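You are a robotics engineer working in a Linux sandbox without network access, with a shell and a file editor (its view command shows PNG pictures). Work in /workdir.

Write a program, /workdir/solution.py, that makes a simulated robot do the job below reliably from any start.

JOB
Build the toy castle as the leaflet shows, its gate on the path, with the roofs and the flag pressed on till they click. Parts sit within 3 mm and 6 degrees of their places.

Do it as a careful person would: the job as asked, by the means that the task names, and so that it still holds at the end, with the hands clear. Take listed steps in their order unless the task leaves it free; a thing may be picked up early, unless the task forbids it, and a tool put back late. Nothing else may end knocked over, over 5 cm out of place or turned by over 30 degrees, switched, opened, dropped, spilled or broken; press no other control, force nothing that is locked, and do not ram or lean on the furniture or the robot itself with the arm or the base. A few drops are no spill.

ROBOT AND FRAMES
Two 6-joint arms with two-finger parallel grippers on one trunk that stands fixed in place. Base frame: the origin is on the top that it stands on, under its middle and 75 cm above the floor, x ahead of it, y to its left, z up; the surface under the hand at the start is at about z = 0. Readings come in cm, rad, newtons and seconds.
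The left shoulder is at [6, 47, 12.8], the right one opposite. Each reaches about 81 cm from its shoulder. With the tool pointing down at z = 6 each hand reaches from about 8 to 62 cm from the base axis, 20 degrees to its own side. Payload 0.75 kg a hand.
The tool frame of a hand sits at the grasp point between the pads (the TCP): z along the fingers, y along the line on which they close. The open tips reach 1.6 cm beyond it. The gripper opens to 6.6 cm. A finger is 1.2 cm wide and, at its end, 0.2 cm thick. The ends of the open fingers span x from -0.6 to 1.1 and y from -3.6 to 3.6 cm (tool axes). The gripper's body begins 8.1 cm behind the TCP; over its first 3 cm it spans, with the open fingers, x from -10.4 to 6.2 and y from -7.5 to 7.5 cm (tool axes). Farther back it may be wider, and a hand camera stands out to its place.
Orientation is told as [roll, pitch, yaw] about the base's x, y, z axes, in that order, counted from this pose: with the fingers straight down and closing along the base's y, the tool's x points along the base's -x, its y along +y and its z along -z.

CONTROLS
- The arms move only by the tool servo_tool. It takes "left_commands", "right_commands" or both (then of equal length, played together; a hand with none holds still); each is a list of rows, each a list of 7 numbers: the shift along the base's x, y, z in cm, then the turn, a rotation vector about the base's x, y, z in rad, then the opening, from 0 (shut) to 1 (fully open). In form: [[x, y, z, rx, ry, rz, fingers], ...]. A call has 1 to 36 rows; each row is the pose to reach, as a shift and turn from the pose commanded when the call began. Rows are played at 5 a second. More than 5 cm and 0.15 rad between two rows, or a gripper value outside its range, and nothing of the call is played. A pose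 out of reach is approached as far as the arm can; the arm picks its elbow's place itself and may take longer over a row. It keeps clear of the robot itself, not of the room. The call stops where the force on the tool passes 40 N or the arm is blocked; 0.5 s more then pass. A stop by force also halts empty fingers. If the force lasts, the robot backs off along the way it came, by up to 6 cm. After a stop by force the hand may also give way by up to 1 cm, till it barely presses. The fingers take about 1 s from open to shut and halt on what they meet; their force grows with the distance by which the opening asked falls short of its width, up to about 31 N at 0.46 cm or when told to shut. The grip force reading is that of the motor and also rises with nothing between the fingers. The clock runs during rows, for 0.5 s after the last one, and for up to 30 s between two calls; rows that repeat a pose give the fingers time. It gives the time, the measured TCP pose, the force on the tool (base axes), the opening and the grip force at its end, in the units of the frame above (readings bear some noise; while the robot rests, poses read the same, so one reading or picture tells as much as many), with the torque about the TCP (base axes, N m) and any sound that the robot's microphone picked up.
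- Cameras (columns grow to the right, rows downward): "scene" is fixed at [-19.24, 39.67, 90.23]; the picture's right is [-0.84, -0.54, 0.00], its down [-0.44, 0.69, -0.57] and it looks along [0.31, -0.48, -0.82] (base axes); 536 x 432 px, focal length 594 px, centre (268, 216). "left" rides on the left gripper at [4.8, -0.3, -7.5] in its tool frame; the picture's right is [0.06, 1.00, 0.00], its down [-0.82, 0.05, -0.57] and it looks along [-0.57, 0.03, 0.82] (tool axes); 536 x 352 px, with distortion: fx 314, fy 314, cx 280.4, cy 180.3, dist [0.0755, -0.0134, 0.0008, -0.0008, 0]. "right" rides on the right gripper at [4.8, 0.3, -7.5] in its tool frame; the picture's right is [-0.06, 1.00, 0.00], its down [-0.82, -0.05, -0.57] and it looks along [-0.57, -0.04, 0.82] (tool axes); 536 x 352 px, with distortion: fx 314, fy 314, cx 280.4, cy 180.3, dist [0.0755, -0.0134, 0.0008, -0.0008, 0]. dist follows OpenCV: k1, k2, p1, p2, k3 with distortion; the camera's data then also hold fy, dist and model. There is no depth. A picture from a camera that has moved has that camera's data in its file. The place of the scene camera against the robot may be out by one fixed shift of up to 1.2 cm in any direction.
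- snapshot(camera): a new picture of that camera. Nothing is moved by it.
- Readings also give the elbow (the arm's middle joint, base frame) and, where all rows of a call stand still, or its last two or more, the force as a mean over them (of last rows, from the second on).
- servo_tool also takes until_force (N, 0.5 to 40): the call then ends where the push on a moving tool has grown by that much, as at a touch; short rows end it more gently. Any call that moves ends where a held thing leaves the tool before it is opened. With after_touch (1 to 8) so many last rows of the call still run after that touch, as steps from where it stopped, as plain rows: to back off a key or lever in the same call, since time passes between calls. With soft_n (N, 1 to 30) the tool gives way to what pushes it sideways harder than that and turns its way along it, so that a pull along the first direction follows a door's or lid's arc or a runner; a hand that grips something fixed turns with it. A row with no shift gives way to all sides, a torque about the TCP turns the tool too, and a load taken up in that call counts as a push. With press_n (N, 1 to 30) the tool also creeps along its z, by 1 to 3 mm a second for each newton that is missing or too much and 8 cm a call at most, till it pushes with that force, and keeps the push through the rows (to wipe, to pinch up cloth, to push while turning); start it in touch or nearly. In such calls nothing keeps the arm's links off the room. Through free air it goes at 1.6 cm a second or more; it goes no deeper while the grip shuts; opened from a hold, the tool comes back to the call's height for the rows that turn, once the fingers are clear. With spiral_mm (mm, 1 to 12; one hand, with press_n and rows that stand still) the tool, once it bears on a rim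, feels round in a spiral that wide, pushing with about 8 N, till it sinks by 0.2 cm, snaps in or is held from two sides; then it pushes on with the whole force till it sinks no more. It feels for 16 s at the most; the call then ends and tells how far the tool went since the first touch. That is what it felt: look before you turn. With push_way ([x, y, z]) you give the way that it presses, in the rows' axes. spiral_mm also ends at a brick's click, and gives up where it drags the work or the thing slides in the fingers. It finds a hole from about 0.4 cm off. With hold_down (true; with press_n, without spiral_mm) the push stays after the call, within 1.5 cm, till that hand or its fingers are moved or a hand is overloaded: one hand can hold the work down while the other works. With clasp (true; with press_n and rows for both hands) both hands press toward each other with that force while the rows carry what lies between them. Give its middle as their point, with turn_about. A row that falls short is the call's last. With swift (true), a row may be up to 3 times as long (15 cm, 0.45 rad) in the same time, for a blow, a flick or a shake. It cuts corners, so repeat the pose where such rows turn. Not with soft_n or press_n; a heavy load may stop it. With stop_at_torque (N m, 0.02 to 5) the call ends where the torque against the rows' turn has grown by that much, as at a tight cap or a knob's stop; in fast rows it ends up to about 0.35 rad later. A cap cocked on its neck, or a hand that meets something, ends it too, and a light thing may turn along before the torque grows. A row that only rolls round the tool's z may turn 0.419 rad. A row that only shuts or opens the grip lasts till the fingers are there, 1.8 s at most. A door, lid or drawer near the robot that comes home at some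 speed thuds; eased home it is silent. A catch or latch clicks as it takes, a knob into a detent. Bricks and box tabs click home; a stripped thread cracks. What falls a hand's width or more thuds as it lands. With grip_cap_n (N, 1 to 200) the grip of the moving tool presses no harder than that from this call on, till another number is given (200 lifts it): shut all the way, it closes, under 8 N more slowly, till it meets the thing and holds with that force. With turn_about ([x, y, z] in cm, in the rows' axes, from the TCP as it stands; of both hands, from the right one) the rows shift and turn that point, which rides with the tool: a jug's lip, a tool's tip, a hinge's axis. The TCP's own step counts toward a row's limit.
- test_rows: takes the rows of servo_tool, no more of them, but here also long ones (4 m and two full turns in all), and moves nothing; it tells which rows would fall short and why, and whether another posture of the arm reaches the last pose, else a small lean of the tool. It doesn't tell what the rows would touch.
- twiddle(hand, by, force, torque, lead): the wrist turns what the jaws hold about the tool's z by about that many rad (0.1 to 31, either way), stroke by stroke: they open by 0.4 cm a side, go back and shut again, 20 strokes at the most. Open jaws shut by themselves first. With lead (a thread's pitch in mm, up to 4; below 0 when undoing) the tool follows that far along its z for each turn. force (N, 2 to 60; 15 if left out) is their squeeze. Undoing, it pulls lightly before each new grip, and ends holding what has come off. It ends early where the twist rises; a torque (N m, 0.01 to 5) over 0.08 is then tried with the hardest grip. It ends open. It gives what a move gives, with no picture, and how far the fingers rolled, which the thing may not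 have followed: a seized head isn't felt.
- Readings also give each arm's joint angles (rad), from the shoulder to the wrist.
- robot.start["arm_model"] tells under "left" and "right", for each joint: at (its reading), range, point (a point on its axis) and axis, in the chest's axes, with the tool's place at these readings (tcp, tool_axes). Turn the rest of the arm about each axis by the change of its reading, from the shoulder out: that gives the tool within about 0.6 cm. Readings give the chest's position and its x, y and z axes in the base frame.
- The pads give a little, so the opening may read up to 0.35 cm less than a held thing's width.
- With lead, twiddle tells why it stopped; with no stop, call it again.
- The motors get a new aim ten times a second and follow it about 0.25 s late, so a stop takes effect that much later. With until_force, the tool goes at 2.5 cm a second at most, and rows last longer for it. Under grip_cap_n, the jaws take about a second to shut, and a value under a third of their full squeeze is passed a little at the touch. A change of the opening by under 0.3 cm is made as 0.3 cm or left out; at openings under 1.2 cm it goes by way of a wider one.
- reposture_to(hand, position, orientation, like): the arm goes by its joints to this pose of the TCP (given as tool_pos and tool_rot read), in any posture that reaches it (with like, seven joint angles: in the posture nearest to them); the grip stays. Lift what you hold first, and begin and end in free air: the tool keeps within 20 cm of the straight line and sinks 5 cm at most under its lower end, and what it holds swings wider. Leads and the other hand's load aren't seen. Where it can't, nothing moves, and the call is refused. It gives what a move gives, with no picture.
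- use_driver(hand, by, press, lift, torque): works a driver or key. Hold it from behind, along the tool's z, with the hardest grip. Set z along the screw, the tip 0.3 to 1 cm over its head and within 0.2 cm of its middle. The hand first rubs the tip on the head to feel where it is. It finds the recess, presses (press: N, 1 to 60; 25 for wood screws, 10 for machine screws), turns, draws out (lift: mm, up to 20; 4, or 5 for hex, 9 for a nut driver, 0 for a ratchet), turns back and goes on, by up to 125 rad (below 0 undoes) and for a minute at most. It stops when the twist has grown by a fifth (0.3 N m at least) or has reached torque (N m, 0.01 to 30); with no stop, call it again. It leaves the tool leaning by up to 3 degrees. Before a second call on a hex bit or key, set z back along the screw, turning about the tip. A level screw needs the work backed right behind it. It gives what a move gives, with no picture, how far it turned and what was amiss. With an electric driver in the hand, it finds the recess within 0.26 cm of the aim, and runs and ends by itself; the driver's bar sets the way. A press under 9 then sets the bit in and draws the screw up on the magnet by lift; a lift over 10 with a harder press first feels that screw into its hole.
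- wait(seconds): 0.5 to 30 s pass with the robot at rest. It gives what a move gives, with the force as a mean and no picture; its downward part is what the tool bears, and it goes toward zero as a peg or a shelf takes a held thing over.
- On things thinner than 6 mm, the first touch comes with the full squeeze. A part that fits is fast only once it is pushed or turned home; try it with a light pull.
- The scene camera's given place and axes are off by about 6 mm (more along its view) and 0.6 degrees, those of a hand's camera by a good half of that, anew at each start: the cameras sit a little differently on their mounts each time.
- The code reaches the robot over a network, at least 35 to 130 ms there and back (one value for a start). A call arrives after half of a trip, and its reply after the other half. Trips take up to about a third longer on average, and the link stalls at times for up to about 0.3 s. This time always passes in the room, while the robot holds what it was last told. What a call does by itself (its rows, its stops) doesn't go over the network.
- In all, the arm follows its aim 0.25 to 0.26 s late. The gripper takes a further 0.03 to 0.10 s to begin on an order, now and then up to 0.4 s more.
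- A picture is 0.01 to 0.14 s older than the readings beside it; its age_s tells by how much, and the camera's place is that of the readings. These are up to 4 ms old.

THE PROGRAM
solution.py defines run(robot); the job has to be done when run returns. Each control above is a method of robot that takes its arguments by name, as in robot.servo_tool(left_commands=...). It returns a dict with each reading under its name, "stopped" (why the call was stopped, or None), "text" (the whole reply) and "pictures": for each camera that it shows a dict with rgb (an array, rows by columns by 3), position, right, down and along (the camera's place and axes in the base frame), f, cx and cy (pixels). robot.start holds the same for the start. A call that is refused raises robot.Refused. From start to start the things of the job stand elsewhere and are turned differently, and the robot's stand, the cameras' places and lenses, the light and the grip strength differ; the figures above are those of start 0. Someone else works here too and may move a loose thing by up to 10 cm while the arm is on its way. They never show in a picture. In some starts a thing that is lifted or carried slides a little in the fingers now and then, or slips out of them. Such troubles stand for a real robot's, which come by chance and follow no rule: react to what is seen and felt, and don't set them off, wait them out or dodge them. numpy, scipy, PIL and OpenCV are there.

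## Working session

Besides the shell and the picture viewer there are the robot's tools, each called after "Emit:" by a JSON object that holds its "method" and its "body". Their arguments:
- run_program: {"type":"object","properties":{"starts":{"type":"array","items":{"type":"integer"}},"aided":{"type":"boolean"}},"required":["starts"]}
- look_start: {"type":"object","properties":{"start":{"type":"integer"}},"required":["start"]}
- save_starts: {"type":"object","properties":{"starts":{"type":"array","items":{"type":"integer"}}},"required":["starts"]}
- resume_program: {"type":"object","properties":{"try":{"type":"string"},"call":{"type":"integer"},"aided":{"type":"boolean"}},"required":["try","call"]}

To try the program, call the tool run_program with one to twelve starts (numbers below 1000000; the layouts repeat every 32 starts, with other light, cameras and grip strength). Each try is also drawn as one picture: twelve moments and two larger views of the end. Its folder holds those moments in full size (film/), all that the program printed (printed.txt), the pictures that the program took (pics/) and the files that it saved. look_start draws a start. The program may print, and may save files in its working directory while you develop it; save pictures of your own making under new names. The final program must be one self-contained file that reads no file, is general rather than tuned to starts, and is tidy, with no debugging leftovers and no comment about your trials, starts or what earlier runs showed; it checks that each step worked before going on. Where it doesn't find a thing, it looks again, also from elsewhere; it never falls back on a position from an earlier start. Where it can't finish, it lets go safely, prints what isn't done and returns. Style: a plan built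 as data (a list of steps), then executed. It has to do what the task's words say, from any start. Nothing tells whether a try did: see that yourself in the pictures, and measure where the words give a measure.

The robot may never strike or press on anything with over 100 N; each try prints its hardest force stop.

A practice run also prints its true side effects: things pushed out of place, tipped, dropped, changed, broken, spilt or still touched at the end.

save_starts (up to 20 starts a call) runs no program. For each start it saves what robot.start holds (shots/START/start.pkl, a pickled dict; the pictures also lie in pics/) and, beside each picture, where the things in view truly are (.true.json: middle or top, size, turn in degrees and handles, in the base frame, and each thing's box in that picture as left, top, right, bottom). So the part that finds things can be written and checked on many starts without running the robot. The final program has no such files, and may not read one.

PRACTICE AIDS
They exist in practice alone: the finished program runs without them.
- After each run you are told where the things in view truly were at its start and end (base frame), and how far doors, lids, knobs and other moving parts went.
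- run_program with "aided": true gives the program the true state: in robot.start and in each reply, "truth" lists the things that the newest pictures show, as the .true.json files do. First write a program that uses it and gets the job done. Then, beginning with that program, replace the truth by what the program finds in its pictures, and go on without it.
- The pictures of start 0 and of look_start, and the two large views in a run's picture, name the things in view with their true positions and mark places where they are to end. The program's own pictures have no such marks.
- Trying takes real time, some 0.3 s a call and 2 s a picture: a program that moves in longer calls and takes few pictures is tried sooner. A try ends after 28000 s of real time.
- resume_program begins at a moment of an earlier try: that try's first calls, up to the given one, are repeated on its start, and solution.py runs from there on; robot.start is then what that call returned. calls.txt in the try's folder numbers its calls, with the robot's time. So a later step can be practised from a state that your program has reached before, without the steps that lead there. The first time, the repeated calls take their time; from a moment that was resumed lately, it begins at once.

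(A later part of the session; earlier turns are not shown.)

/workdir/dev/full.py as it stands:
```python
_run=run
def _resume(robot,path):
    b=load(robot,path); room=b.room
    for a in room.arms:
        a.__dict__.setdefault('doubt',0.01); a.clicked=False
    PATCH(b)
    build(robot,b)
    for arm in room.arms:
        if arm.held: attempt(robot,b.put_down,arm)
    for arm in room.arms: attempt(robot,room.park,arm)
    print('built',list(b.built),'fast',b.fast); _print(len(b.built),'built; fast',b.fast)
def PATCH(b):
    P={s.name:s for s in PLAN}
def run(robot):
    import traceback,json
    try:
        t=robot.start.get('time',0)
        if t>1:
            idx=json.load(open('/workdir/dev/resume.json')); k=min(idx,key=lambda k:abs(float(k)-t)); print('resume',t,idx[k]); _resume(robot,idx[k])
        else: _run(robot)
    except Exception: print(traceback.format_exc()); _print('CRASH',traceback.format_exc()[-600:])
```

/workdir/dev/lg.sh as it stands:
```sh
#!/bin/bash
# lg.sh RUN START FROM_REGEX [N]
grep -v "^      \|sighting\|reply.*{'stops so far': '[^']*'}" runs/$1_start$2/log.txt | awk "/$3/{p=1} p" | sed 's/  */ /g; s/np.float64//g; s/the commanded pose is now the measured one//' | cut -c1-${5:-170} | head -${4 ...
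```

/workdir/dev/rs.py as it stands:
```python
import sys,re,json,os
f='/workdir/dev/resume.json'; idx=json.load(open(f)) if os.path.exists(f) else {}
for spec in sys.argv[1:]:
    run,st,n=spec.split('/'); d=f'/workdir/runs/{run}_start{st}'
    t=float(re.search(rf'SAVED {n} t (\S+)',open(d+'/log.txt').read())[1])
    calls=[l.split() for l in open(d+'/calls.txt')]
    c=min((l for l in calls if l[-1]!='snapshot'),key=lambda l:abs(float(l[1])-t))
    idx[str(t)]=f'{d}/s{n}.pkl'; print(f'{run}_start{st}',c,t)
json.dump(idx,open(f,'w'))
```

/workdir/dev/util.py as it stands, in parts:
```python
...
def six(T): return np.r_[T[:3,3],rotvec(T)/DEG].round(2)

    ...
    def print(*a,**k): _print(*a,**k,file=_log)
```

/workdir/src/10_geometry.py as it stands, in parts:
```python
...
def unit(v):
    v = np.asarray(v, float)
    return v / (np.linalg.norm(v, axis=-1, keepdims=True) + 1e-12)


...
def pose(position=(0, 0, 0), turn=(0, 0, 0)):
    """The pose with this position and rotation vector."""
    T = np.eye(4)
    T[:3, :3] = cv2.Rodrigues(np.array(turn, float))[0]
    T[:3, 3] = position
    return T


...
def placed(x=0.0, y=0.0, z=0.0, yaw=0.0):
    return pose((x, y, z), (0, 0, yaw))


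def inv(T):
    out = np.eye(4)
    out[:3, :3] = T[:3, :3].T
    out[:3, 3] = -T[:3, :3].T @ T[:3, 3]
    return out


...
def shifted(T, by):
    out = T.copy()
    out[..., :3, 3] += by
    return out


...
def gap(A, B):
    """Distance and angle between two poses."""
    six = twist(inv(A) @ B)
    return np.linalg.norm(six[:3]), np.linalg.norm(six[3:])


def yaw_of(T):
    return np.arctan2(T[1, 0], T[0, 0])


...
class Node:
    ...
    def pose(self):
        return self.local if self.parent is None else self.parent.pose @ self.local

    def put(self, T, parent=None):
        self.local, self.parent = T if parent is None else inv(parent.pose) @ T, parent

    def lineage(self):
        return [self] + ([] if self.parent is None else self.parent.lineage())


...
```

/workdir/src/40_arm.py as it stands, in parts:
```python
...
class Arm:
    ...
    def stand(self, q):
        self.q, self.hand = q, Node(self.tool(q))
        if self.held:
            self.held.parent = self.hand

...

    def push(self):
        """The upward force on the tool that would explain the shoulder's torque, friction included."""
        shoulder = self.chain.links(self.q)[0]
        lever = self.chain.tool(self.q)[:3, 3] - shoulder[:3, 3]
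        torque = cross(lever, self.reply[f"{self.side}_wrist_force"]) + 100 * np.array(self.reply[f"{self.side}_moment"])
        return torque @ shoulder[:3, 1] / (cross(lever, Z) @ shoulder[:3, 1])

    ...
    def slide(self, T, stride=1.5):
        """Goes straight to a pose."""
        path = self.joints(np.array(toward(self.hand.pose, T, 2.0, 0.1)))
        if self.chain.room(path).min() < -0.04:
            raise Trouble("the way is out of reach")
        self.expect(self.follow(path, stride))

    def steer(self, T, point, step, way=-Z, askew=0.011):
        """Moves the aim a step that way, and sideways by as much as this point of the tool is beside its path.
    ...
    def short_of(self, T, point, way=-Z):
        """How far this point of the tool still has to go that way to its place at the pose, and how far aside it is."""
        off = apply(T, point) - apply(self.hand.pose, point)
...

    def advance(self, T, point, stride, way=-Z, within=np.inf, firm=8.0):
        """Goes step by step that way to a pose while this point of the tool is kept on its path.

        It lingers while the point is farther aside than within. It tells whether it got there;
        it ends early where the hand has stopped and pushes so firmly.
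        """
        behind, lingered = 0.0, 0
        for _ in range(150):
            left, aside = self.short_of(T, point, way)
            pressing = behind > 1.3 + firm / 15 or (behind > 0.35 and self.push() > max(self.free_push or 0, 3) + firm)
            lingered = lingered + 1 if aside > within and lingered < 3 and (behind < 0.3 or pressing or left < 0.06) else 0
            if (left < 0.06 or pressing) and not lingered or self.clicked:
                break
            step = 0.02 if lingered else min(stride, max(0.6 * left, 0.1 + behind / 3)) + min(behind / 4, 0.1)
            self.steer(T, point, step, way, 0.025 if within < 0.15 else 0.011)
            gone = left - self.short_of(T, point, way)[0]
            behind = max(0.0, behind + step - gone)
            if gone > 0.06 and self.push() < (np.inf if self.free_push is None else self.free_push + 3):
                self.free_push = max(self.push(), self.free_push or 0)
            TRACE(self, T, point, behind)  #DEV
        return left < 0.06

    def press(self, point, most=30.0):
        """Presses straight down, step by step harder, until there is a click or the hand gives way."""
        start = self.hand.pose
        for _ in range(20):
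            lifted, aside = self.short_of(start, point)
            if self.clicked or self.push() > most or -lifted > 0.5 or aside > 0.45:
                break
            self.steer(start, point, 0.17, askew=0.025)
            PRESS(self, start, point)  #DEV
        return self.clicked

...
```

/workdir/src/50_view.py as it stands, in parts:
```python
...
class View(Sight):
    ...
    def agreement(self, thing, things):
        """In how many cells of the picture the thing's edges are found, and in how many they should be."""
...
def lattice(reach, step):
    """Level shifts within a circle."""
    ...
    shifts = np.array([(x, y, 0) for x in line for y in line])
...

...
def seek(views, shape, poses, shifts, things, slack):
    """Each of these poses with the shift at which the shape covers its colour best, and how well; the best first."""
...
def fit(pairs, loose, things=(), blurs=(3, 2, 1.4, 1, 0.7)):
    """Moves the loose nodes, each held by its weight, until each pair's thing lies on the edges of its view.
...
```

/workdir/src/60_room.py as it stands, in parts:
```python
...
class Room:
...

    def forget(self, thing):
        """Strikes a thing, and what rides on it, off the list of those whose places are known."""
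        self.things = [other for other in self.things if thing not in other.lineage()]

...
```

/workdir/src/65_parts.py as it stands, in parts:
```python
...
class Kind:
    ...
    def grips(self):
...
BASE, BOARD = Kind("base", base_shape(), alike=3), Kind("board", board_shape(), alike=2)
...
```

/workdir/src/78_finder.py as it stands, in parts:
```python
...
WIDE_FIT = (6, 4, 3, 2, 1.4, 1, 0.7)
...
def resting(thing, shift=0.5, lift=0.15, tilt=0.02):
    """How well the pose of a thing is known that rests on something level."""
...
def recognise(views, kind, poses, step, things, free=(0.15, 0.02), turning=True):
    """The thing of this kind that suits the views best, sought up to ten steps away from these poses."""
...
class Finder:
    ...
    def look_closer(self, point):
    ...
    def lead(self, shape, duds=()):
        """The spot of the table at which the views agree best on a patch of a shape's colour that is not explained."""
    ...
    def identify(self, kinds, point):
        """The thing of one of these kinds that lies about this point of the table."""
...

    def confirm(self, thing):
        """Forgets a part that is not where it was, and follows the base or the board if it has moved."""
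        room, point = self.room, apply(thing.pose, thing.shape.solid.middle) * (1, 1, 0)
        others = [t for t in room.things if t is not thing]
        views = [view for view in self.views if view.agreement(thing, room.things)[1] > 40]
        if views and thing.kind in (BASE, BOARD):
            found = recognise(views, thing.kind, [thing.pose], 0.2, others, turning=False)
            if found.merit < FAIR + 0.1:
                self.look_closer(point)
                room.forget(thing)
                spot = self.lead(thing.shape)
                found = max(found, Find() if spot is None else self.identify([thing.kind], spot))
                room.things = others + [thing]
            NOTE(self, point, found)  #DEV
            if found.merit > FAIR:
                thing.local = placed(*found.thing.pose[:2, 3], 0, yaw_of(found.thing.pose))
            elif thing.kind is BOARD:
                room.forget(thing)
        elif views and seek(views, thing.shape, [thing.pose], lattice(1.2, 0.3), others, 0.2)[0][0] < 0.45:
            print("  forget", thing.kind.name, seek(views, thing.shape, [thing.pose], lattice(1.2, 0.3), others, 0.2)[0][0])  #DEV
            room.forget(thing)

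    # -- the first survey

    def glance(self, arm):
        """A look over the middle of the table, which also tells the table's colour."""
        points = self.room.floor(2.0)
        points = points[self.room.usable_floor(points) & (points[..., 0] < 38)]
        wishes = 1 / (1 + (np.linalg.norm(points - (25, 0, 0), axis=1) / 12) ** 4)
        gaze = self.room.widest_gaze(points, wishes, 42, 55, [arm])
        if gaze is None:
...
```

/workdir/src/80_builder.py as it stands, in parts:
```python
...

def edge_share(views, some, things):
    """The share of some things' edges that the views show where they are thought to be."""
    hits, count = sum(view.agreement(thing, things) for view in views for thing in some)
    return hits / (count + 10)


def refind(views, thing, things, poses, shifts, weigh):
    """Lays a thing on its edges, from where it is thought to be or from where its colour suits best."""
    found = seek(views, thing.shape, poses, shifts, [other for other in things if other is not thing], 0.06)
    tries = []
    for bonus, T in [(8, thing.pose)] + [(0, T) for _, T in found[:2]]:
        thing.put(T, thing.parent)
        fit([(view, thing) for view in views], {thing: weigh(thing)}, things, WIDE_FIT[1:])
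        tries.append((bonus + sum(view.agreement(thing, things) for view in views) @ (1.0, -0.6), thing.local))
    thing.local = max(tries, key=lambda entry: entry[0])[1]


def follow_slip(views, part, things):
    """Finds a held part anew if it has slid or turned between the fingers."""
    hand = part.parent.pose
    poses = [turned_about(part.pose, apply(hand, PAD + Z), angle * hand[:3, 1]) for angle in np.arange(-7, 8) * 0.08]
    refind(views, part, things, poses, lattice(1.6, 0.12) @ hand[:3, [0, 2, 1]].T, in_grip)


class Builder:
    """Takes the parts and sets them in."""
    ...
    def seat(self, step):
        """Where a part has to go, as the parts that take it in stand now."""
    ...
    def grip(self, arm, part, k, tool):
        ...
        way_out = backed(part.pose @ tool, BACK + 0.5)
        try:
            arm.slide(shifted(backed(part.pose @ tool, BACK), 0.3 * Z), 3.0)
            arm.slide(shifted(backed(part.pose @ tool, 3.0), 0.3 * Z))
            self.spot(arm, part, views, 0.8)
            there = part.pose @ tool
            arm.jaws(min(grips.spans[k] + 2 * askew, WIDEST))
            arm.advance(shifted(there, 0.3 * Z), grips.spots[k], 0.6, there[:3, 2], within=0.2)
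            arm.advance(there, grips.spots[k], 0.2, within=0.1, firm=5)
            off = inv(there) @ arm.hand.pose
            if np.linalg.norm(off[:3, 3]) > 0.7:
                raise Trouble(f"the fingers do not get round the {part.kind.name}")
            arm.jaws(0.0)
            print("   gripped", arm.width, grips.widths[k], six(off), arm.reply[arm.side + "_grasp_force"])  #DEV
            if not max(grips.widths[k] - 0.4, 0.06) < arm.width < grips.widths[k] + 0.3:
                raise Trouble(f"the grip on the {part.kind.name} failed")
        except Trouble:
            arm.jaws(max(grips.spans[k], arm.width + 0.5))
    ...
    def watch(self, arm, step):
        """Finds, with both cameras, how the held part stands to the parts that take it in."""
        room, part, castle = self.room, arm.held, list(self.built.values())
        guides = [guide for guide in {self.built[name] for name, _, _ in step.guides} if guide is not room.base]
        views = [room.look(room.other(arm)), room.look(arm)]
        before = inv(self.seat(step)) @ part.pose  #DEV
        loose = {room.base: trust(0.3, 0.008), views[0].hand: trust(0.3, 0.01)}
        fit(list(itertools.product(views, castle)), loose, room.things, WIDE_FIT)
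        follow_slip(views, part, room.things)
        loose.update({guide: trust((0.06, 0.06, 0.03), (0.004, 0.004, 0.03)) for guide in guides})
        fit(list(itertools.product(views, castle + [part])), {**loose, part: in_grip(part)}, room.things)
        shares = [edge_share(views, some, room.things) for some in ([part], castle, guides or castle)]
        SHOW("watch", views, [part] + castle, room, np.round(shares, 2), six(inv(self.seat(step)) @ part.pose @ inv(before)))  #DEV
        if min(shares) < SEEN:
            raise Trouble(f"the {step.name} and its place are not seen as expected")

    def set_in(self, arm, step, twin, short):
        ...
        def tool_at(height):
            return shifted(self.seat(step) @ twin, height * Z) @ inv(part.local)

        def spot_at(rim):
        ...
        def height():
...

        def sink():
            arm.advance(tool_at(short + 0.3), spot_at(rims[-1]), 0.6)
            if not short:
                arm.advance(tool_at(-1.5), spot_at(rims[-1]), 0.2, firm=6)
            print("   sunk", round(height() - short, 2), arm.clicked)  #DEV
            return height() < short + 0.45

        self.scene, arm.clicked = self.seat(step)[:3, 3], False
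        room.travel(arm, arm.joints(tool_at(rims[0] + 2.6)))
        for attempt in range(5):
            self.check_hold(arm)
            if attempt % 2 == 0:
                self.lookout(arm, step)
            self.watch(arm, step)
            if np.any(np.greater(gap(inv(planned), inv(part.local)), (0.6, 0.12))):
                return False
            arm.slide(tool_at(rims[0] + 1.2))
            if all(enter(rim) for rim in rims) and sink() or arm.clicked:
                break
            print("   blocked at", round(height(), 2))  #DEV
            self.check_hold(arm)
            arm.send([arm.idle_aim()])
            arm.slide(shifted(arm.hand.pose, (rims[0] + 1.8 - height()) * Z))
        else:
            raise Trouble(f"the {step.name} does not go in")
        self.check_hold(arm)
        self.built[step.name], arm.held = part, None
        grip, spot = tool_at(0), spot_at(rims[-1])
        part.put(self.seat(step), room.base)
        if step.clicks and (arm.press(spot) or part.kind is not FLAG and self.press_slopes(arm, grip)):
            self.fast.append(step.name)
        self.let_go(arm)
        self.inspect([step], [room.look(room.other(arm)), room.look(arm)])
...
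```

```bash
cd /workdir && python3 - <<'E'
p='src/40_arm.py'; s=open(p).read()
s=s.replace("for _ in range(20):\n            lifted","for _ in range(25):\n            lifted").replace("self.steer(start, point, 0.17, askew=0.025)","self.steer(start, point, 0.22, askew=0.06)")
open(p,'w').write(s)
E
sed -i "/print('      KP'/d" dev/exbase.py
sed -n '428,470p' runs/021_start5/log.txt | sed 's/  */ /g' | cut -c1-260 | grep -v "reply.*{'stops so far': '[^']*'}"; dev/lg.sh 021 5 'SAVED 8' 22
```

```text
===== left roof pick left 1.2 [ 0.05 -0.08 1.82 -148.44 85.7 19.54]
 [52] t741 spot 0.71 0.77 [-0.2 0.34 -0.06 0.24 -0.5 0.15]
 [53] t744 spot 0.64 0.74 [ 0.04 0. 0.05 -0.05 -0.1 0.05]
 2.7 -4.7 z 19.3 b 0.4 P 5.1/ 5.1 [-3. 5. -3.]
 1.6 -2.8 z 14.6 b 1.3 P 4.4/ 5.1 [-1. 3. -3.]
 1.2 -2.6 z 8.3 b 1.5 P 4.8/ 5.1 [-2. 2. -5.]
 -0.5 -0.7 z 2.4 b 0.9 P 5.0/ 5.1 [-1. 3. -7.]
 -0.3 -0.9 z 0.5 b 0.7 P 5.0/ 5.1 [-2. 3. -8.]
 -0.4 0.1 z -0.3 b 1.1 P 5.6/ 5.6 [-1. 3. -7.]
 0.4 0.3 z 1.4 b 0.3 P 9.5/ 5.6 [-1. 2. -7.]
 0.4 0.4 z 1.4 b 1.5 P 13.1/ 5.6 [-1. 2. -7.]
 0.4 0.4 z 1.3 b 3.3 P 17.7/ 5.6 [-2. 2. -7.]
 0.5 0.3 z 1.2 b 6.0 P 25.3/ 5.6 [-2. 1. -7.]
 reply left 754.1 {'stops so far': '1, the hardest at 40 N', 'stopped in row 1 (left hand)': 'the force on the tool passed its limit at 40 N (the readings are from after the stop); the commanded pose is now the measured one'}
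 gripped 5.72 5.2 [-0.04 -0.06 -0.11 0.01 0.08 0.42] 0.0
Setback: the grip on the dark roof failed
 note [26. -5.] 0.68 lead inf base [ 27.06 -3.71 0.03 -0.13 -0.81 148.05] views 2
 note [28. 30.] 0.75 lead inf dark roof [28.13 30.32 -0.05 -0.19 -0.09 -4.94] views 3
SAVED 8 t 768.9 cpu 39 things 14
===== left roof pick left 1.3 [ 0.07 0.13 2.01 148.44 85.7 -19.54]
 [54] t776 spot 0.73 0.79 [-0.37 0.1 0.08 -0.43 0.07 -3.75]
 [55] t779 spot 0.69 0.77 [-0.04 0.13 0.04 -0.08 0.03 0.11]
 -0.6 5.3 z 23.7 b 0.0 P 0.5/ 0.5 [-5. 1. -2.]
 -0.5 5.6 z 21.6 b 0.0 P -1.7/ 0.5 [-5. 5. -6.]
 1.6 5.4 z 21.6 b 0.4 P -1.1/ 0.5 [-5. 2. -5.]
 3.1 5.3 z 17.4 b 2.5 P 0.1/ 0.5 [-6. 2. -3.]
 4.1 2.5 z 13.3 b 4.6 P 4.7/ 0.5 [-6. -8. -4.]
SAVED 8 t 768.9 cpu 39 things 14
===== left roof pick left 1.3 [ 0.07 0.13 2.01 148.44 85.7 -19.54]
 [54] t776 spot 0.73 0.79 [-0.37 0.1 0.08 -0.43 0.07 -3.75]
 [55] t779 spot 0.69 0.77 [-0.04 0.13 0.04 -0.08 0.03 0.11]
 gripped 5.11 5.2 [-0.05 -0.01 0.03 0.11 -0.14 0.17] 26.5
 put 0.3 0.0
 [56] t799 watch [0.42 0.69 0.66] [ 0.4 -0.19 -0.26 -2.41 -1.65 0.12]
 blocked at 0.82
 [58] t819 watch [0.45 0.7 0.63] [ 0.05 -0.13 -0.05 -0.94 -0.86 0.1 ]
 blocked at 0.77
 [60] t840 watch [0.41 0.68 0.63] [ 0.14 -0.02 0.01 -0.53 -0.92 -0.95]
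 blocked at 0.79
 [62] t857 watch [0.4 0.7 0.64] [-0.04 -0. 0.01 -0.53 -0.43 -0.79]
 blocked at 1.03
 [64] t881 watch [0.49 0.65 0.64] [ 0.01 0.07 -0.18 -0.3 -0.21 0.4 ]
 blocked at 0.6
Setback: the left roof does not go in
Looking from elsewhere: no free way for the right arm
Looking from elsewhere: no free way for the right arm
 note [26. -5.] 0.73 lead inf base [ 26.61 -3.73 -0.04 1.52 -1.73 147.5 ] views 2
SAVED 9 t 905.8 cpu 44 things 14
 put 0.3 0.0
```

```bash
cd /workdir && rm -f view/a.png; python3 - <<'E'
import cv2,numpy as np
ims=[cv2.imread(f'runs/021_start5/im{n:03d}.jpg') for n in (55,56,57,60,61,64)]
cv2.imwrite('view/a.png',np.vstack([np.hstack(ims[:3]),np.hstack(ims[3:])]))
E
sed -n 1,280p src/50_view.py
```

```text
# ---------------------------------------------------------------- pictures

def camera_pose(picture):
    return squared(frame(picture["position"], picture["right"], picture["down"], picture["along"]))


def trust(shift, turn, T=np.eye(4)):
    """The weight of a pose that is known to these spreads, told in a frame in which it stands at T."""
    weights = 1 / np.r_[np.broadcast_to(shift, 3), np.broadcast_to(turn, 3)] ** 2
    return adjoint(T).T @ np.diag(weights) @ adjoint(T)


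class Thing(Node):
    def __init__(self, kind, local, parent=None):
        super().__init__(local, parent)
        self.kind, self.shape = kind, kind.shape


class Lens:
    """A camera's picture geometry, once the picture is freed of distortion."""

    def __init__(self, picture):
        self.f, self.centre = picture["f"], np.array([picture["cx"], picture["cy"]]) - 0.5
        self.size = np.array(picture["rgb"].shape[1::-1])
        given, plain = (np.array([[self.f, 0, self.centre[0]], [0, fy, self.centre[1]], [0, 0, 1]])
                        for fy in (picture.get("fy", self.f), self.f))
        self.maps = cv2.initUndistortRectifyMap(given, np.array(picture.get("dist", np.zeros(5))), None, plain,
                                                tuple(self.size), cv2.CV_32FC1)
        self.filled = cv2.remap(np.ones(self.size[::-1], np.uint8), *self.maps, cv2.INTER_NEAREST)

    def project(self, points):
        """Pixels of points that are told in the camera's frame."""
        return points[..., :2] / np.maximum(points[..., 2:], 0.3) * self.f + self.centre

    def indices(self, pixels):
        return tuple(np.clip(pixels[..., k] + 0.5, 0, self.size[k] - 1).astype(np.intp) for k in (0, 1))

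    def pick(self, image, pixels):
        u, v = self.indices(pixels)
        return image[v, u]

    def silhouette(self, solids):
        """A mask of these solids, whose poses are told in the camera's frame."""
        mask = np.zeros(self.size[::-1], np.uint8)
        for corners in (apply(T, piece) for solid, T in solids for piece in solid.pieces):
            if corners[:, 2].max() > 0.6:
                corners = clipped(corners, -Z, -0.5) if corners[:, 2].min() < 0.5 else corners
                cv2.fillConvexPoly(mask, cv2.convexHull(np.round(self.project(corners)).astype(np.int32)), 1)
        return mask

    def past_fingers(self, eye, width):
        """A mask of the pixels that the hand's own fingers leave free."""
        fingers = self.silhouette([(solid, inv(eye) @ T) for solid, T in gripper(width)[:2]])
        return cv2.erode(self.filled & ~fingers, np.ones((9, 9), np.uint8), borderValue=0)


class Sight:
    """What a hand's camera has in view from one pose of the hand."""

    def __init__(self, arm, hand, valid, screens):
        self.arm, self.hand, self.valid, self.screens = arm, hand, valid, screens
        self.lens, self.camera = arm.lens, Node(arm.eye, hand)

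    def shows(self, pixels):
        return self.lens.pick(self.valid, pixels) > 0

    def pixels(self, points):
        return self.lens.project(apply(inv(self.camera.pose), points))

    def rays(self, pixels):
        flat = (np.asarray(pixels, float) - self.lens.centre) / self.lens.f
        return unit(np.concatenate([flat, np.ones_like(flat[..., :1])], axis=-1)) @ self.camera.pose[:3, :3].T

    def unhidden(self, points, screens):
        """Tells for points in the room whether the camera sees them past these solids."""
        camera = self.camera.pose
        seen = apply(inv(camera), points)
        free = (seen[:, 2] > 1) & self.shows(self.lens.project(seen))
        for solid, T in self.screens + screens:
            back = inv(T)
            free[free] = ~solid.hides(apply(back, camera[:3, 3]), apply(back, points[free]), 0.0)
        return free

    def coverage(self, points, screens, reach):
        """For points on the table, how well a part standing there would be seen, from 0 to 1."""
        plain = np.mean([self.unhidden(points + step, screens) for step in (2.5 * X, 2.5 * Y, 6 * Z, -1.8 * (X + Y))], axis=0)
        return plain ** 3 * np.minimum(reach / np.linalg.norm(points - self.camera.pose[:3, 3], axis=1), 1) ** 4

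    def visible(self, shape, T, screens=(), pitch=4.0):
        """Which edge points of a shape at this pose are to be seen, about so many pixels apart."""
        eye = apply(inv(T), self.camera.pose[:3, 3])
        toward = unit(eye - shape.points)
        one, other = (toward * shape.one).sum(1), (toward * shape.other).sum(1)
        keep = (np.maximum(one, other) > 0) & (~shape.rounded | (one * other < 0))
        keep &= np.abs((toward * shape.ways).sum(1)) < 0.98
        apart = shape.spacing * self.lens.f / np.linalg.norm(eye - shape.solid.middle)
        keep &= np.arange(len(keep)) % max(1, int(pitch / apart + 0.5)) == 0
        keep[keep] = self.unhidden(apply(T, shape.points[keep]), list(screens))
        keep[keep] = ~shape.solid.hides(eye, shape.points[keep])
        return np.flatnonzero(keep)

    def edges(self, shape, T, which):
        """The points in the camera's frame, their pixels, the edges' outward normals in the picture,
        and which of them are outline."""
        T = inv(self.camera.pose) @ T
        points = apply(T, shape.points[which])
        ways, one, other = (vectors[which] @ T[:3, :3].T for vectors in (shape.ways, shape.one, shape.other))
        out = cross(points, ways)
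        out *= np.where((out * (one + other)).sum(1, keepdims=True) < 0, -1, 1)
        outline = (points * one).sum(1) * (points * other).sum(1) < 0
        return points, self.lens.project(points), unit(out[:, :2]), outline

    def slopes(self, thing, points, normals, nodes):
        """How far a thing's edges move across themselves in the picture when these nodes move."""
        depth = points[:, 2:]
        slope = np.hstack([normals, -(normals * points[:, :2]).sum(1, keepdims=True) / depth]) * self.lens.f / depth
        rows = np.zeros((len(points), len(nodes), 6))
        for sign, end in ((1, thing), (-1, self.camera)):
            for node in end.lineage():
                if node in nodes:
                    T = inv(node.pose) @ self.camera.pose
                    push = sign * slope @ T[:3, :3].T
                    rows[:, nodes.index(node)] += np.hstack([push, cross(apply(T, points), push)])
        return rows.reshape(len(points), -1)


class View(Sight):
    """A picture of a hand's camera."""

    def __init__(self, picture, arm, screens):
        super().__init__(arm, arm.hand, arm.lens.past_fingers(arm.eye, arm.width), screens)
        self.q, self.tints = arm.q, {}
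        self.rgb = cv2.remap(picture["rgb"], *self.lens.maps, cv2.INTER_CUBIC, borderMode=cv2.BORDER_REPLICATE)

    def renew(self):
        """Takes up the arm's latest calibration."""
        self.hand.local, self.camera.local = self.arm.tool(self.q), self.arm.eye

    @cached_property
    def smooth(self):
        return cv2.GaussianBlur(self.rgb.astype(np.float32), (0, 0), 0.6)

    @cached_property
    def grain(self):
        return max(1.5, float(np.median(np.linalg.norm(self.smooth[::4, 2::4] - self.smooth[::4, :-2:4], axis=2))))

    @cached_property
    def bits(self):
        return colour_bits(self.rgb, self.arm.white)

    def tinted(self, *colours):
        """A mask of the pixels that may have one of these colours."""
        return (self.bits & sum(1 << k for k, tint in enumerate(TINTS) if tint[0] in colours) > 0).astype(np.uint8)

    def away_from(self, colour):
        """For each pixel, how many pixels off the nearest one of this colour is."""
        if colour not in self.tints:
            self.tints[colour] = np.minimum(cv2.distanceTransform(1 - self.tinted(colour), cv2.DIST_L2, 3), 255).astype(np.uint8)
        return self.tints[colour]

    def nearest_edge(self, pixels, normals, outline, colour, blur):
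        """How far along each normal the likeliest edge of a thing of this colour lies, and its weight."""
        reach = int(2.5 * blur + 3)
        steps = np.arange(-reach, reach + 1.0)
        across = pixels[:, None] + steps[:, None] * normals[:, None]
        profile = 0
        for aside in (-1.5, 0, 1.5):
            at = (across + aside * (normals[:, None, ::-1] * (1, -1))).astype(np.float32)
            profile = profile + cv2.remap(self.smooth, at, None, cv2.INTER_LINEAR, borderMode=cv2.BORDER_REPLICATE) / 3
        slope = np.linalg.norm(profile[:, 2:] - profile[:, :-2], axis=2)
        before, peak, after = slope[:, :-2], slope[:, 1:-1], slope[:, 2:]
        off = steps[2:-2] + np.clip(0.5 * (before - after) / np.minimum(before - 2 * peak + after, -1e-6), -0.5, 0.5)
        peak = peak * (peak >= before) * (peak > after) * (peak > 1.7 * self.grain) * self.shows(across[:, 2:-2])
        away = self.lens.pick(self.away_from(colour), across)
        inner, outer = away[:, :-4], away[:, 4:]
        own = np.array([1.0, 0.6, 0.15, 0.03])[np.minimum(np.where(outline[:, None], inner, np.minimum(inner, outer)), 3)]
        merit = np.minimum(peak, 40) ** 0.5 * own * (1 - 0.5 * (outer == 0) * outline[:, None])
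        best = (merit * np.exp(-0.3 * (off / blur) ** 2)).argmax(axis=1)[:, None]
        off, peak, own = (np.take_along_axis(values, best, 1)[:, 0] for values in (off, peak, own))
        return off, np.minimum(peak / 24, 1) * own

    def agreement(self, thing, things):
        """In how many cells of the picture the thing's edges are found, and in how many they should be."""
        which = self.visible(thing.shape, thing.pose, solids_of(things, thing), 1.0)
        if len(which) == 0:
            return np.zeros(2)
        _, pixels, normals, outline = self.edges(thing.shape, thing.pose, which)
        off, strength = self.nearest_edge(pixels, normals, outline, thing.shape.colour, 0.8)
        cells, crowd = np.unique(np.round(pixels / 3) @ (1, 1000), return_inverse=True, return_counts=True)[1:]
        return np.array([(np.minimum(4 * strength, 1) * (np.abs(off) < 1.3) / crowd[cells]).sum(), len(crowd)])

    def covered(self, solids):
        """A mask of the pixels in which these solids of the room lie."""
        back = inv(self.camera.pose)
        return self.lens.silhouette([(solid, back @ T) for solid, T in solids])

    def open_toward(self, point, things):
        """A mask of the pixels in which none of these things can hide what is about this point."""
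        eye = self.camera.pose[:3, 3]
        nearer = [thing for thing in things if thing.shape.hides and np.linalg.norm(
            apply(thing.pose, thing.shape.solid.middle) - eye) < np.linalg.norm(point - eye) + 1]
        return self.valid & ~self.covered(self.screens + [(thing.shape.bulk, thing.pose) for thing in nearer])

    def scan(self, shape, T, shifts, free, slack):
        """For a shape shifted from this pose by each of these shifts: how many points of its body have its
        colour and how many are in free pixels; then the same for points just outside that lack it."""
        there, moves = inv(self.camera.pose) @ T, (shifts @ self.camera.pose[:3, :3])[:, None]
        pixel = np.linalg.norm(apply(there, shape.solid.middle)) / self.lens.f
        halo = shape.halo(inv(there)[:3, 3], 1.2 * slack + 2 * pixel)
        body, halo = (self.lens.indices(self.lens.project(apply(there, points) + moves))[::-1]
                      for points in (shape.body, halo))
        away = self.away_from(shape.colour)
        near = np.clip(1 - away[body] / (1 + 2 * slack / pixel), 0, 1)
        return np.array([near * free[body], free[body]]).sum(2), np.array([(away[halo] > 0) * free[halo], free[halo]]).sum(2)


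def lattice(reach, step):
    """Level shifts within a circle."""
    line = np.arange(-int(reach / step), int(reach / step) + 1) * step
    shifts = np.array([(x, y, 0) for x in line for y in line])
    return shifts[np.linalg.norm(shifts, axis=1) <= reach]


def solids_of(things, but=None):
    return [(thing.shape.solid, thing.pose) for thing in things if thing is not but]


def turned_about(T, point, turn):
    """The pose turned by this rotation vector about a point of the room."""
    return shifted(pose(turn=turn) @ shifted(T, -point), point)


def seek(views, shape, poses, shifts, things, slack):
    """Each of these poses with the shift at which the shape covers its colour best, and how well; the best first."""
    point = apply(poses[0], shape.solid.middle)
    masks, found = [view.open_toward(point, things) for view in views], []
    for T in poses:
        counts = np.sum([view.scan(shape, T, shifts, free, slack) for view, free in zip(views, masks)], axis=0)
        scores = np.prod([good / (seen + 0.05 * seen.max() + 2) for good, seen in counts], axis=0)
        found.append((scores.max(), shifted(T, shifts[scores.argmax()])))
    return sorted(found, key=lambda entry: -entry[0])


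def motion(thing, point, nodes):
    """How a point of the room that rides on the thing moves when these nodes move."""
    rows = np.zeros((3, len(nodes), 6))
    for node in thing.lineage():
        if node in nodes:
            rows[:, nodes.index(node)] = adjoint(shifted(node.pose, -point))[:3]
    return rows.reshape(3, -1)


def fit(pairs, loose, things=(), blurs=(3, 2, 1.4, 1, 0.7)):
    """Moves the loose nodes, each held by its weight, until each pair's thing lies on the edges of its view.

    Gives the weight with which the nodes are then known.
    """
    nodes = list(loose)
    began = [inv(node.local) for node in nodes]
    prior = block_diag(*loose.values())
    for stage, blur in enumerate(blurs):
        if stage % 2 == 0:
            seen = [view.visible(thing.shape, thing.pose, solids_of(things, thing)) for view, thing in pairs]
        for _ in range(2):
            weight = prior.copy()
            pull = -prior @ np.concatenate([twist(T @ node.local) for T, node in zip(began, nodes)])
            for (view, thing), which in zip(pairs, seen):
                if len(which) < 4:
                    continue
                points, pixels, normals, outline = view.edges(thing.shape, thing.pose, which)
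                off, strength = view.nearest_edge(pixels, normals, outline, thing.shape.colour, blur)
                rows = view.slopes(thing, points, normals, nodes)
                share = strength / (1 + (off / blur) ** 2) ** 2 / (2 * blur ** 2)
                weight += rows.T @ (rows * share[:, None])
                pull += rows.T @ (share * off)
            for node, step in zip(nodes, np.linalg.solve(weight, pull).reshape(-1, 6)):
                node.local = node.local @ untwist(step)
    return weight
```

View /workdir/view/a.png

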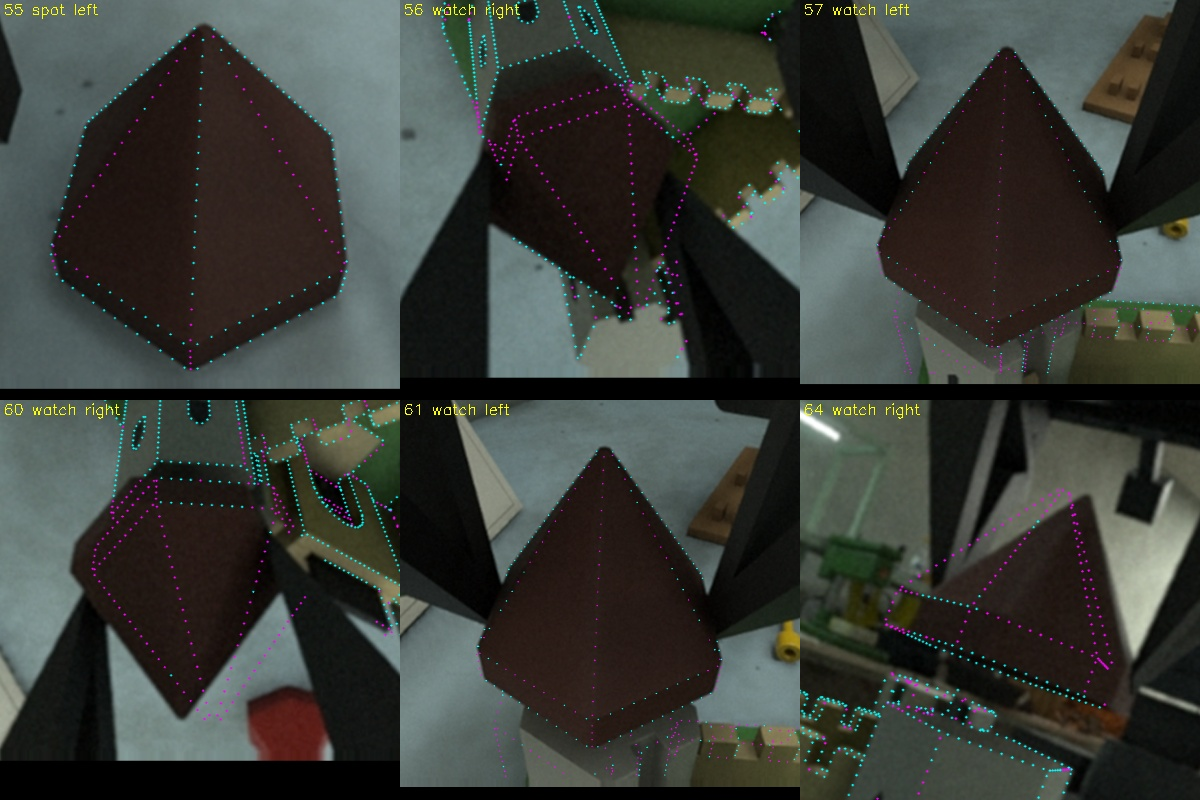

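```bash
cd /workdir && python3 - <<'E'
p='src/40_arm.py'; s=open(p).read()
s=s.replace('''    def push(self):
        """The upward force''','''    def softness(self):
        """How readily the tool yields to a push from below, against what it does at half reach."""
        lever = np.linalg.norm(self.hand.pose[:2, 3] - self.chain.root[:2, 3])
        return np.clip(lever / 45, 0.55, 1.1) ** 2

    def push(self):
        """The upward force''')
s=s.replace('''        behind, lingered = 0.0, 0
        for _ in range(150):
            left, aside = self.short_of(T, point, way)
            pressing = behind > 1.3 + firm / 15 or (behind > 0.35 and self.push() > max(self.free_push or 0, 3) + firm)
            lingered = lingered + 1 if aside > within and lingered < 3 and (behind < 0.3 or pressing or left < 0.06) else 0
            if (left < 0.06 or pressing) and not lingered or self.clicked:
                break
            step = 0.02 if lingered else min(stride, max(0.6 * left, 0.1 + behind / 3)) + min(behind / 4, 0.1)
''','''        behind, lingered, soft = 0.0, 0, self.softness() if way[2] < -0.7 else 1.0
        for _ in range(150):
            left, aside = self.short_of(T, point, way)
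            pressing = behind > soft * (1.3 + firm / 15) or (
                behind > 0.35 * soft and self.push() > max(self.free_push or 0, 3) + firm)
            lingered = lingered + 1 if aside > within and lingered < 3 and (behind < 0.3 or pressing or left < 0.06) else 0
            if (left < 0.06 or pressing) and not lingered or self.clicked:
                break
            step = min(stride * min(0.3 + soft, 1), max(0.6 * left, 0.1 * soft + behind / 3)) + min(behind / 4, 0.1 * soft)
            step = 0.02 * soft if lingered else min(step, 0.3 * soft) if behind > 0.6 * soft else step
''')
s=s.replace("self.steer(start, point, 0.22, askew=0.06)","self.steer(start, point, 0.19 * self.softness(), askew=0.06)")
open(p,'w').write(s)

p='src/50_view.py'; s=open(p).read()
s+='''

def edge_share(views, some, things):
    """The share of some things' edges that the views show where they are thought to be."""
    hits, count = sum(view.agreement(thing, things) for view in views for thing in some)
    return hits / (count + 10)


def fit_from(starts, views, some, weigh, things, blurs):
    """Fits some things as they stand and from other starts, and keeps the outcome that the views bear out best.

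    Each start gives poses for some of the loose nodes; weigh gives the loose nodes with their weights.
    """
    pairs, began, outcomes = list(itertools.product(views, some)), {node: node.local for node in weigh()}, []
    for start in [{}, *starts]:
        for node, local in began.items():
            node.local = local
        for node, T in start.items():
            node.put(T, node.parent)
        fit(pairs, weigh(), things, blurs)
        score = sum(view.agreement(thing, things) for view, thing in pairs) @ (1.0, -0.6)
        outcomes.append((score + 8 * (not start), [node.local for node in began]))
    for node, local in zip(began, max(outcomes, key=lambda outcome: outcome[0])[1]):
        node.local = local
'''
open(p,'w').write(s)

p='src/80_builder.py'; s=open(p).read()
s=s[:s.index("def edge_share")]+'''def refind(views, thing, things, poses, shifts, weigh):
    """Lays a thing on its edges, from where it is thought to be or from where its colour suits best."""
    found = seek(views, thing.shape, poses, shifts, [other for other in things if other is not thing], 0.06)
    fit_from([{thing: T} for _, T in found[:2]], views, [thing], lambda: {thing: weigh(thing)}, things, WIDE_FIT[1:])


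'''+s[s.index("def follow_slip"):]
s=s.replace('''        follow_slip(views, part, room.things)
        loose.update(''','''        follow_slip(views, part, room.things)
        planes = (np.eye(3), views[0].camera.pose[:3, :3])
        seen = [seek(views[:1], part.shape, [part.pose], lattice(1.8, 0.12) @ plane.T, castle, 0.06)[0][1] for plane in planes]
        starts = [{node: part.pose @ inv(T) @ node.pose for node in loose} for T in seen if gap(T, part.pose)[0] > 0.2]
        fit_from(starts, views, castle + [part], lambda: loose, room.things, WIDE_FIT)
        loose.update(''')
s=s.replace('''            arm.advance(there, grips.spots[k], 0.2, within=0.1, firm=5)
''','''            if not arm.advance(there, grips.spots[k], 0.2, within=0.1, firm=5):
                arm.slide(shifted(arm.hand.pose, 0.08 * Z))
''')
s=s.replace('''            return shifted(self.seat(step) @ twin, height * Z) @ inv(part.local)
''','''            return shifted(self.seat(step) @ twin, aside + height * Z) @ inv(part.local)
''')
s=s.replace('''        self.scene, arm.clicked = self.seat(step)[:3, 3], False
''','''        self.scene, arm.clicked, aside = self.seat(step)[:3, 3], False, np.zeros(3)
''')
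s=s.replace('''            arm.slide(shifted(arm.hand.pose, (rims[0] + 1.8 - height()) * Z))
''','''            arm.slide(shifted(arm.hand.pose, (rims[0] + 1.8 - height()) * Z))
            aside = 0.07 * (attempt % 2) * unit(room.random.normal(size=3) * (1, 1, 0))
''')
s=s.replace("for attempt in range(5):","for attempt in range(7):")
open(p,'w').write(s)

p='src/78_finder.py'; s=open(p).read()
s=s[:s.index("    def confirm(self")]+'''    def confirm(self, thing):
        """Forgets a part that is not where it was, and follows the base or the board if it has moved."""
        room = self.room
        views = [view for view in self.views if view.agreement(thing, room.things)[1] > 40]
        if views and thing.kind in (BASE, BOARD):
            self.follow_stand(thing, views)
        elif views and seek(views, thing.shape, [thing.pose], lattice(1.2, 0.3), room.but(thing), 0.2)[0][0] < 0.45:
            print("  forget", thing.kind.name, seek(views, thing.shape, [thing.pose], lattice(1.2, 0.3), room.but(thing), 0.2)[0][0])  #DEV
            room.forget(thing)

    def follow_stand(self, stand, views):
        """Finds the base or the board again, with what stands on it."""
        room, before, things = self.room, stand.pose, self.room.things
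        group = [thing for thing in things if stand in thing.lineage()]

        def refit(found):
            starts = [{stand: placed(*one.thing.pose[:2, 3], 0, yaw_of(one.thing.pose))} for one in found if one.thing]
            fit_from(starts, views, group, lambda: {stand: resting(stand, 0.6, 0.05, 0.002)}, things, WIDE_FIT)
            print("  stand", stand.kind.name, round(edge_share(views, group, things), 2), six(inv(before) @ stand.pose))  #DEV
            return edge_share(views, group, things) > 0.5

        if not refit([recognise(views, stand.kind, [before], 0.2, room.but(stand), turning=False)]):
            self.look_closer(before[:3, 3] * (1, 1, 0))
            room.forget(stand)
            spot, views = self.lead(stand.shape), self.views
            found = [] if spot is None else [self.identify([stand.kind], spot)]
            if refit(found) or stand.kind is BASE:
                room.things = things

'''+s[s.index("    # -- the first survey"):]
open(p,'w').write(s)
p='src/60_room.py'; s=open(p).read()
s=s.replace('''    def forget(self, thing):''','''    def but(self, thing):
        return [other for other in self.things if other is not thing]

    def forget(self, thing):''')
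open(p,'w').write(s)
E
sed -n '/^class Node/,/^class /p' src/10_geometry.py | head -40; cat dev/t17.py; cat dev/lib.py
```

```text
class Node:
    """A frame that rides on another one, or stands in the room."""

    def __init__(self, local, parent=None):
        self.local, self.parent = local, parent

    @property
    def pose(self):
        return self.local if self.parent is None else self.parent.pose @ self.local

    def put(self, T, parent=None):
        self.local, self.parent = T if parent is None else inv(parent.pose) @ T, parent

    def lineage(self):
        return [self] + ([] if self.parent is None else self.parent.lineage())


# ---------------------------------------------------------------- solids

def box(x0, x1, y0, y1, z0, z1):
    return np.array(list(itertools.product((x0, x1), (y0, y1), (z0, z1))), float)


def prism(outline, z0, z1):
    return np.array([(x, y, z) for x, y in outline for z in (z0, z1)], float)


def plate(outline, y0, y1):
    return np.array([(x, y, z) for x, z in outline for y in (y0, y1)], float)


def ring(radius, z, sides, start=0.0):
    angles = start + np.arange(sides) * 2 * PI / sides
    return np.column_stack([radius * np.cos(angles), radius * np.sin(angles), np.full(sides, z)])


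def hexagon(half_width, z, start=0.0):
    return ring(half_width / np.cos(PI / 6), z, 6, start)


exec(open('/workdir/dev/lib.py').read()); exec(open('/workdir/dev/exbase.py').read())
class R: pass
for st in map(int,sys.argv[1:]):
    r=R(); r.start=pickle.load(open(f'shots/{st}/start.pkl','rb')); room=Room(r)
    try: from_truth(room,truth_of(st))
    except IndexError: print(st,'no base'); continue
    line=f'{st:2d} {room.base.pose[:2,3].round(0)} '; src=list(room.things); t0=time.time()
    for step in PLAN:
        G=room.base.pose@step.place; c=[t for t in src if t.kind is (DARK_ROOF if step.kind is RED_ROOF else step.kind)]
        if c:
            th=c[0]; src.remove(th); ch=Choice(room,th,step,G); cost,a,k,tool=ch.pick()
            s='----' if a is None else a.side[0].upper()+('' if cost>=ch.direct[a][k] else '>')+('~' if gap(tool,ch.grips.tools[k])[1]>.01 else '')+f'{cost:.1f}'
            room.things.remove(th)
        else: s='?'
        line+=f'{s:8s}'; room.things.append(Thing(step.kind,G))
    print(line,round(time.time()-t0),flush=True)
# dev loader: all of src + helpers
import glob,pickle,sys,time,json,os,copy
for f in sorted(glob.glob('/workdir/src/*.py')): exec(compile(open(f).read(),f,'exec'))
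exec(compile(open('/workdir/dev/util.py').read(),'util.py','exec'))
exec(open('/workdir/dev/plot.py').read())
```

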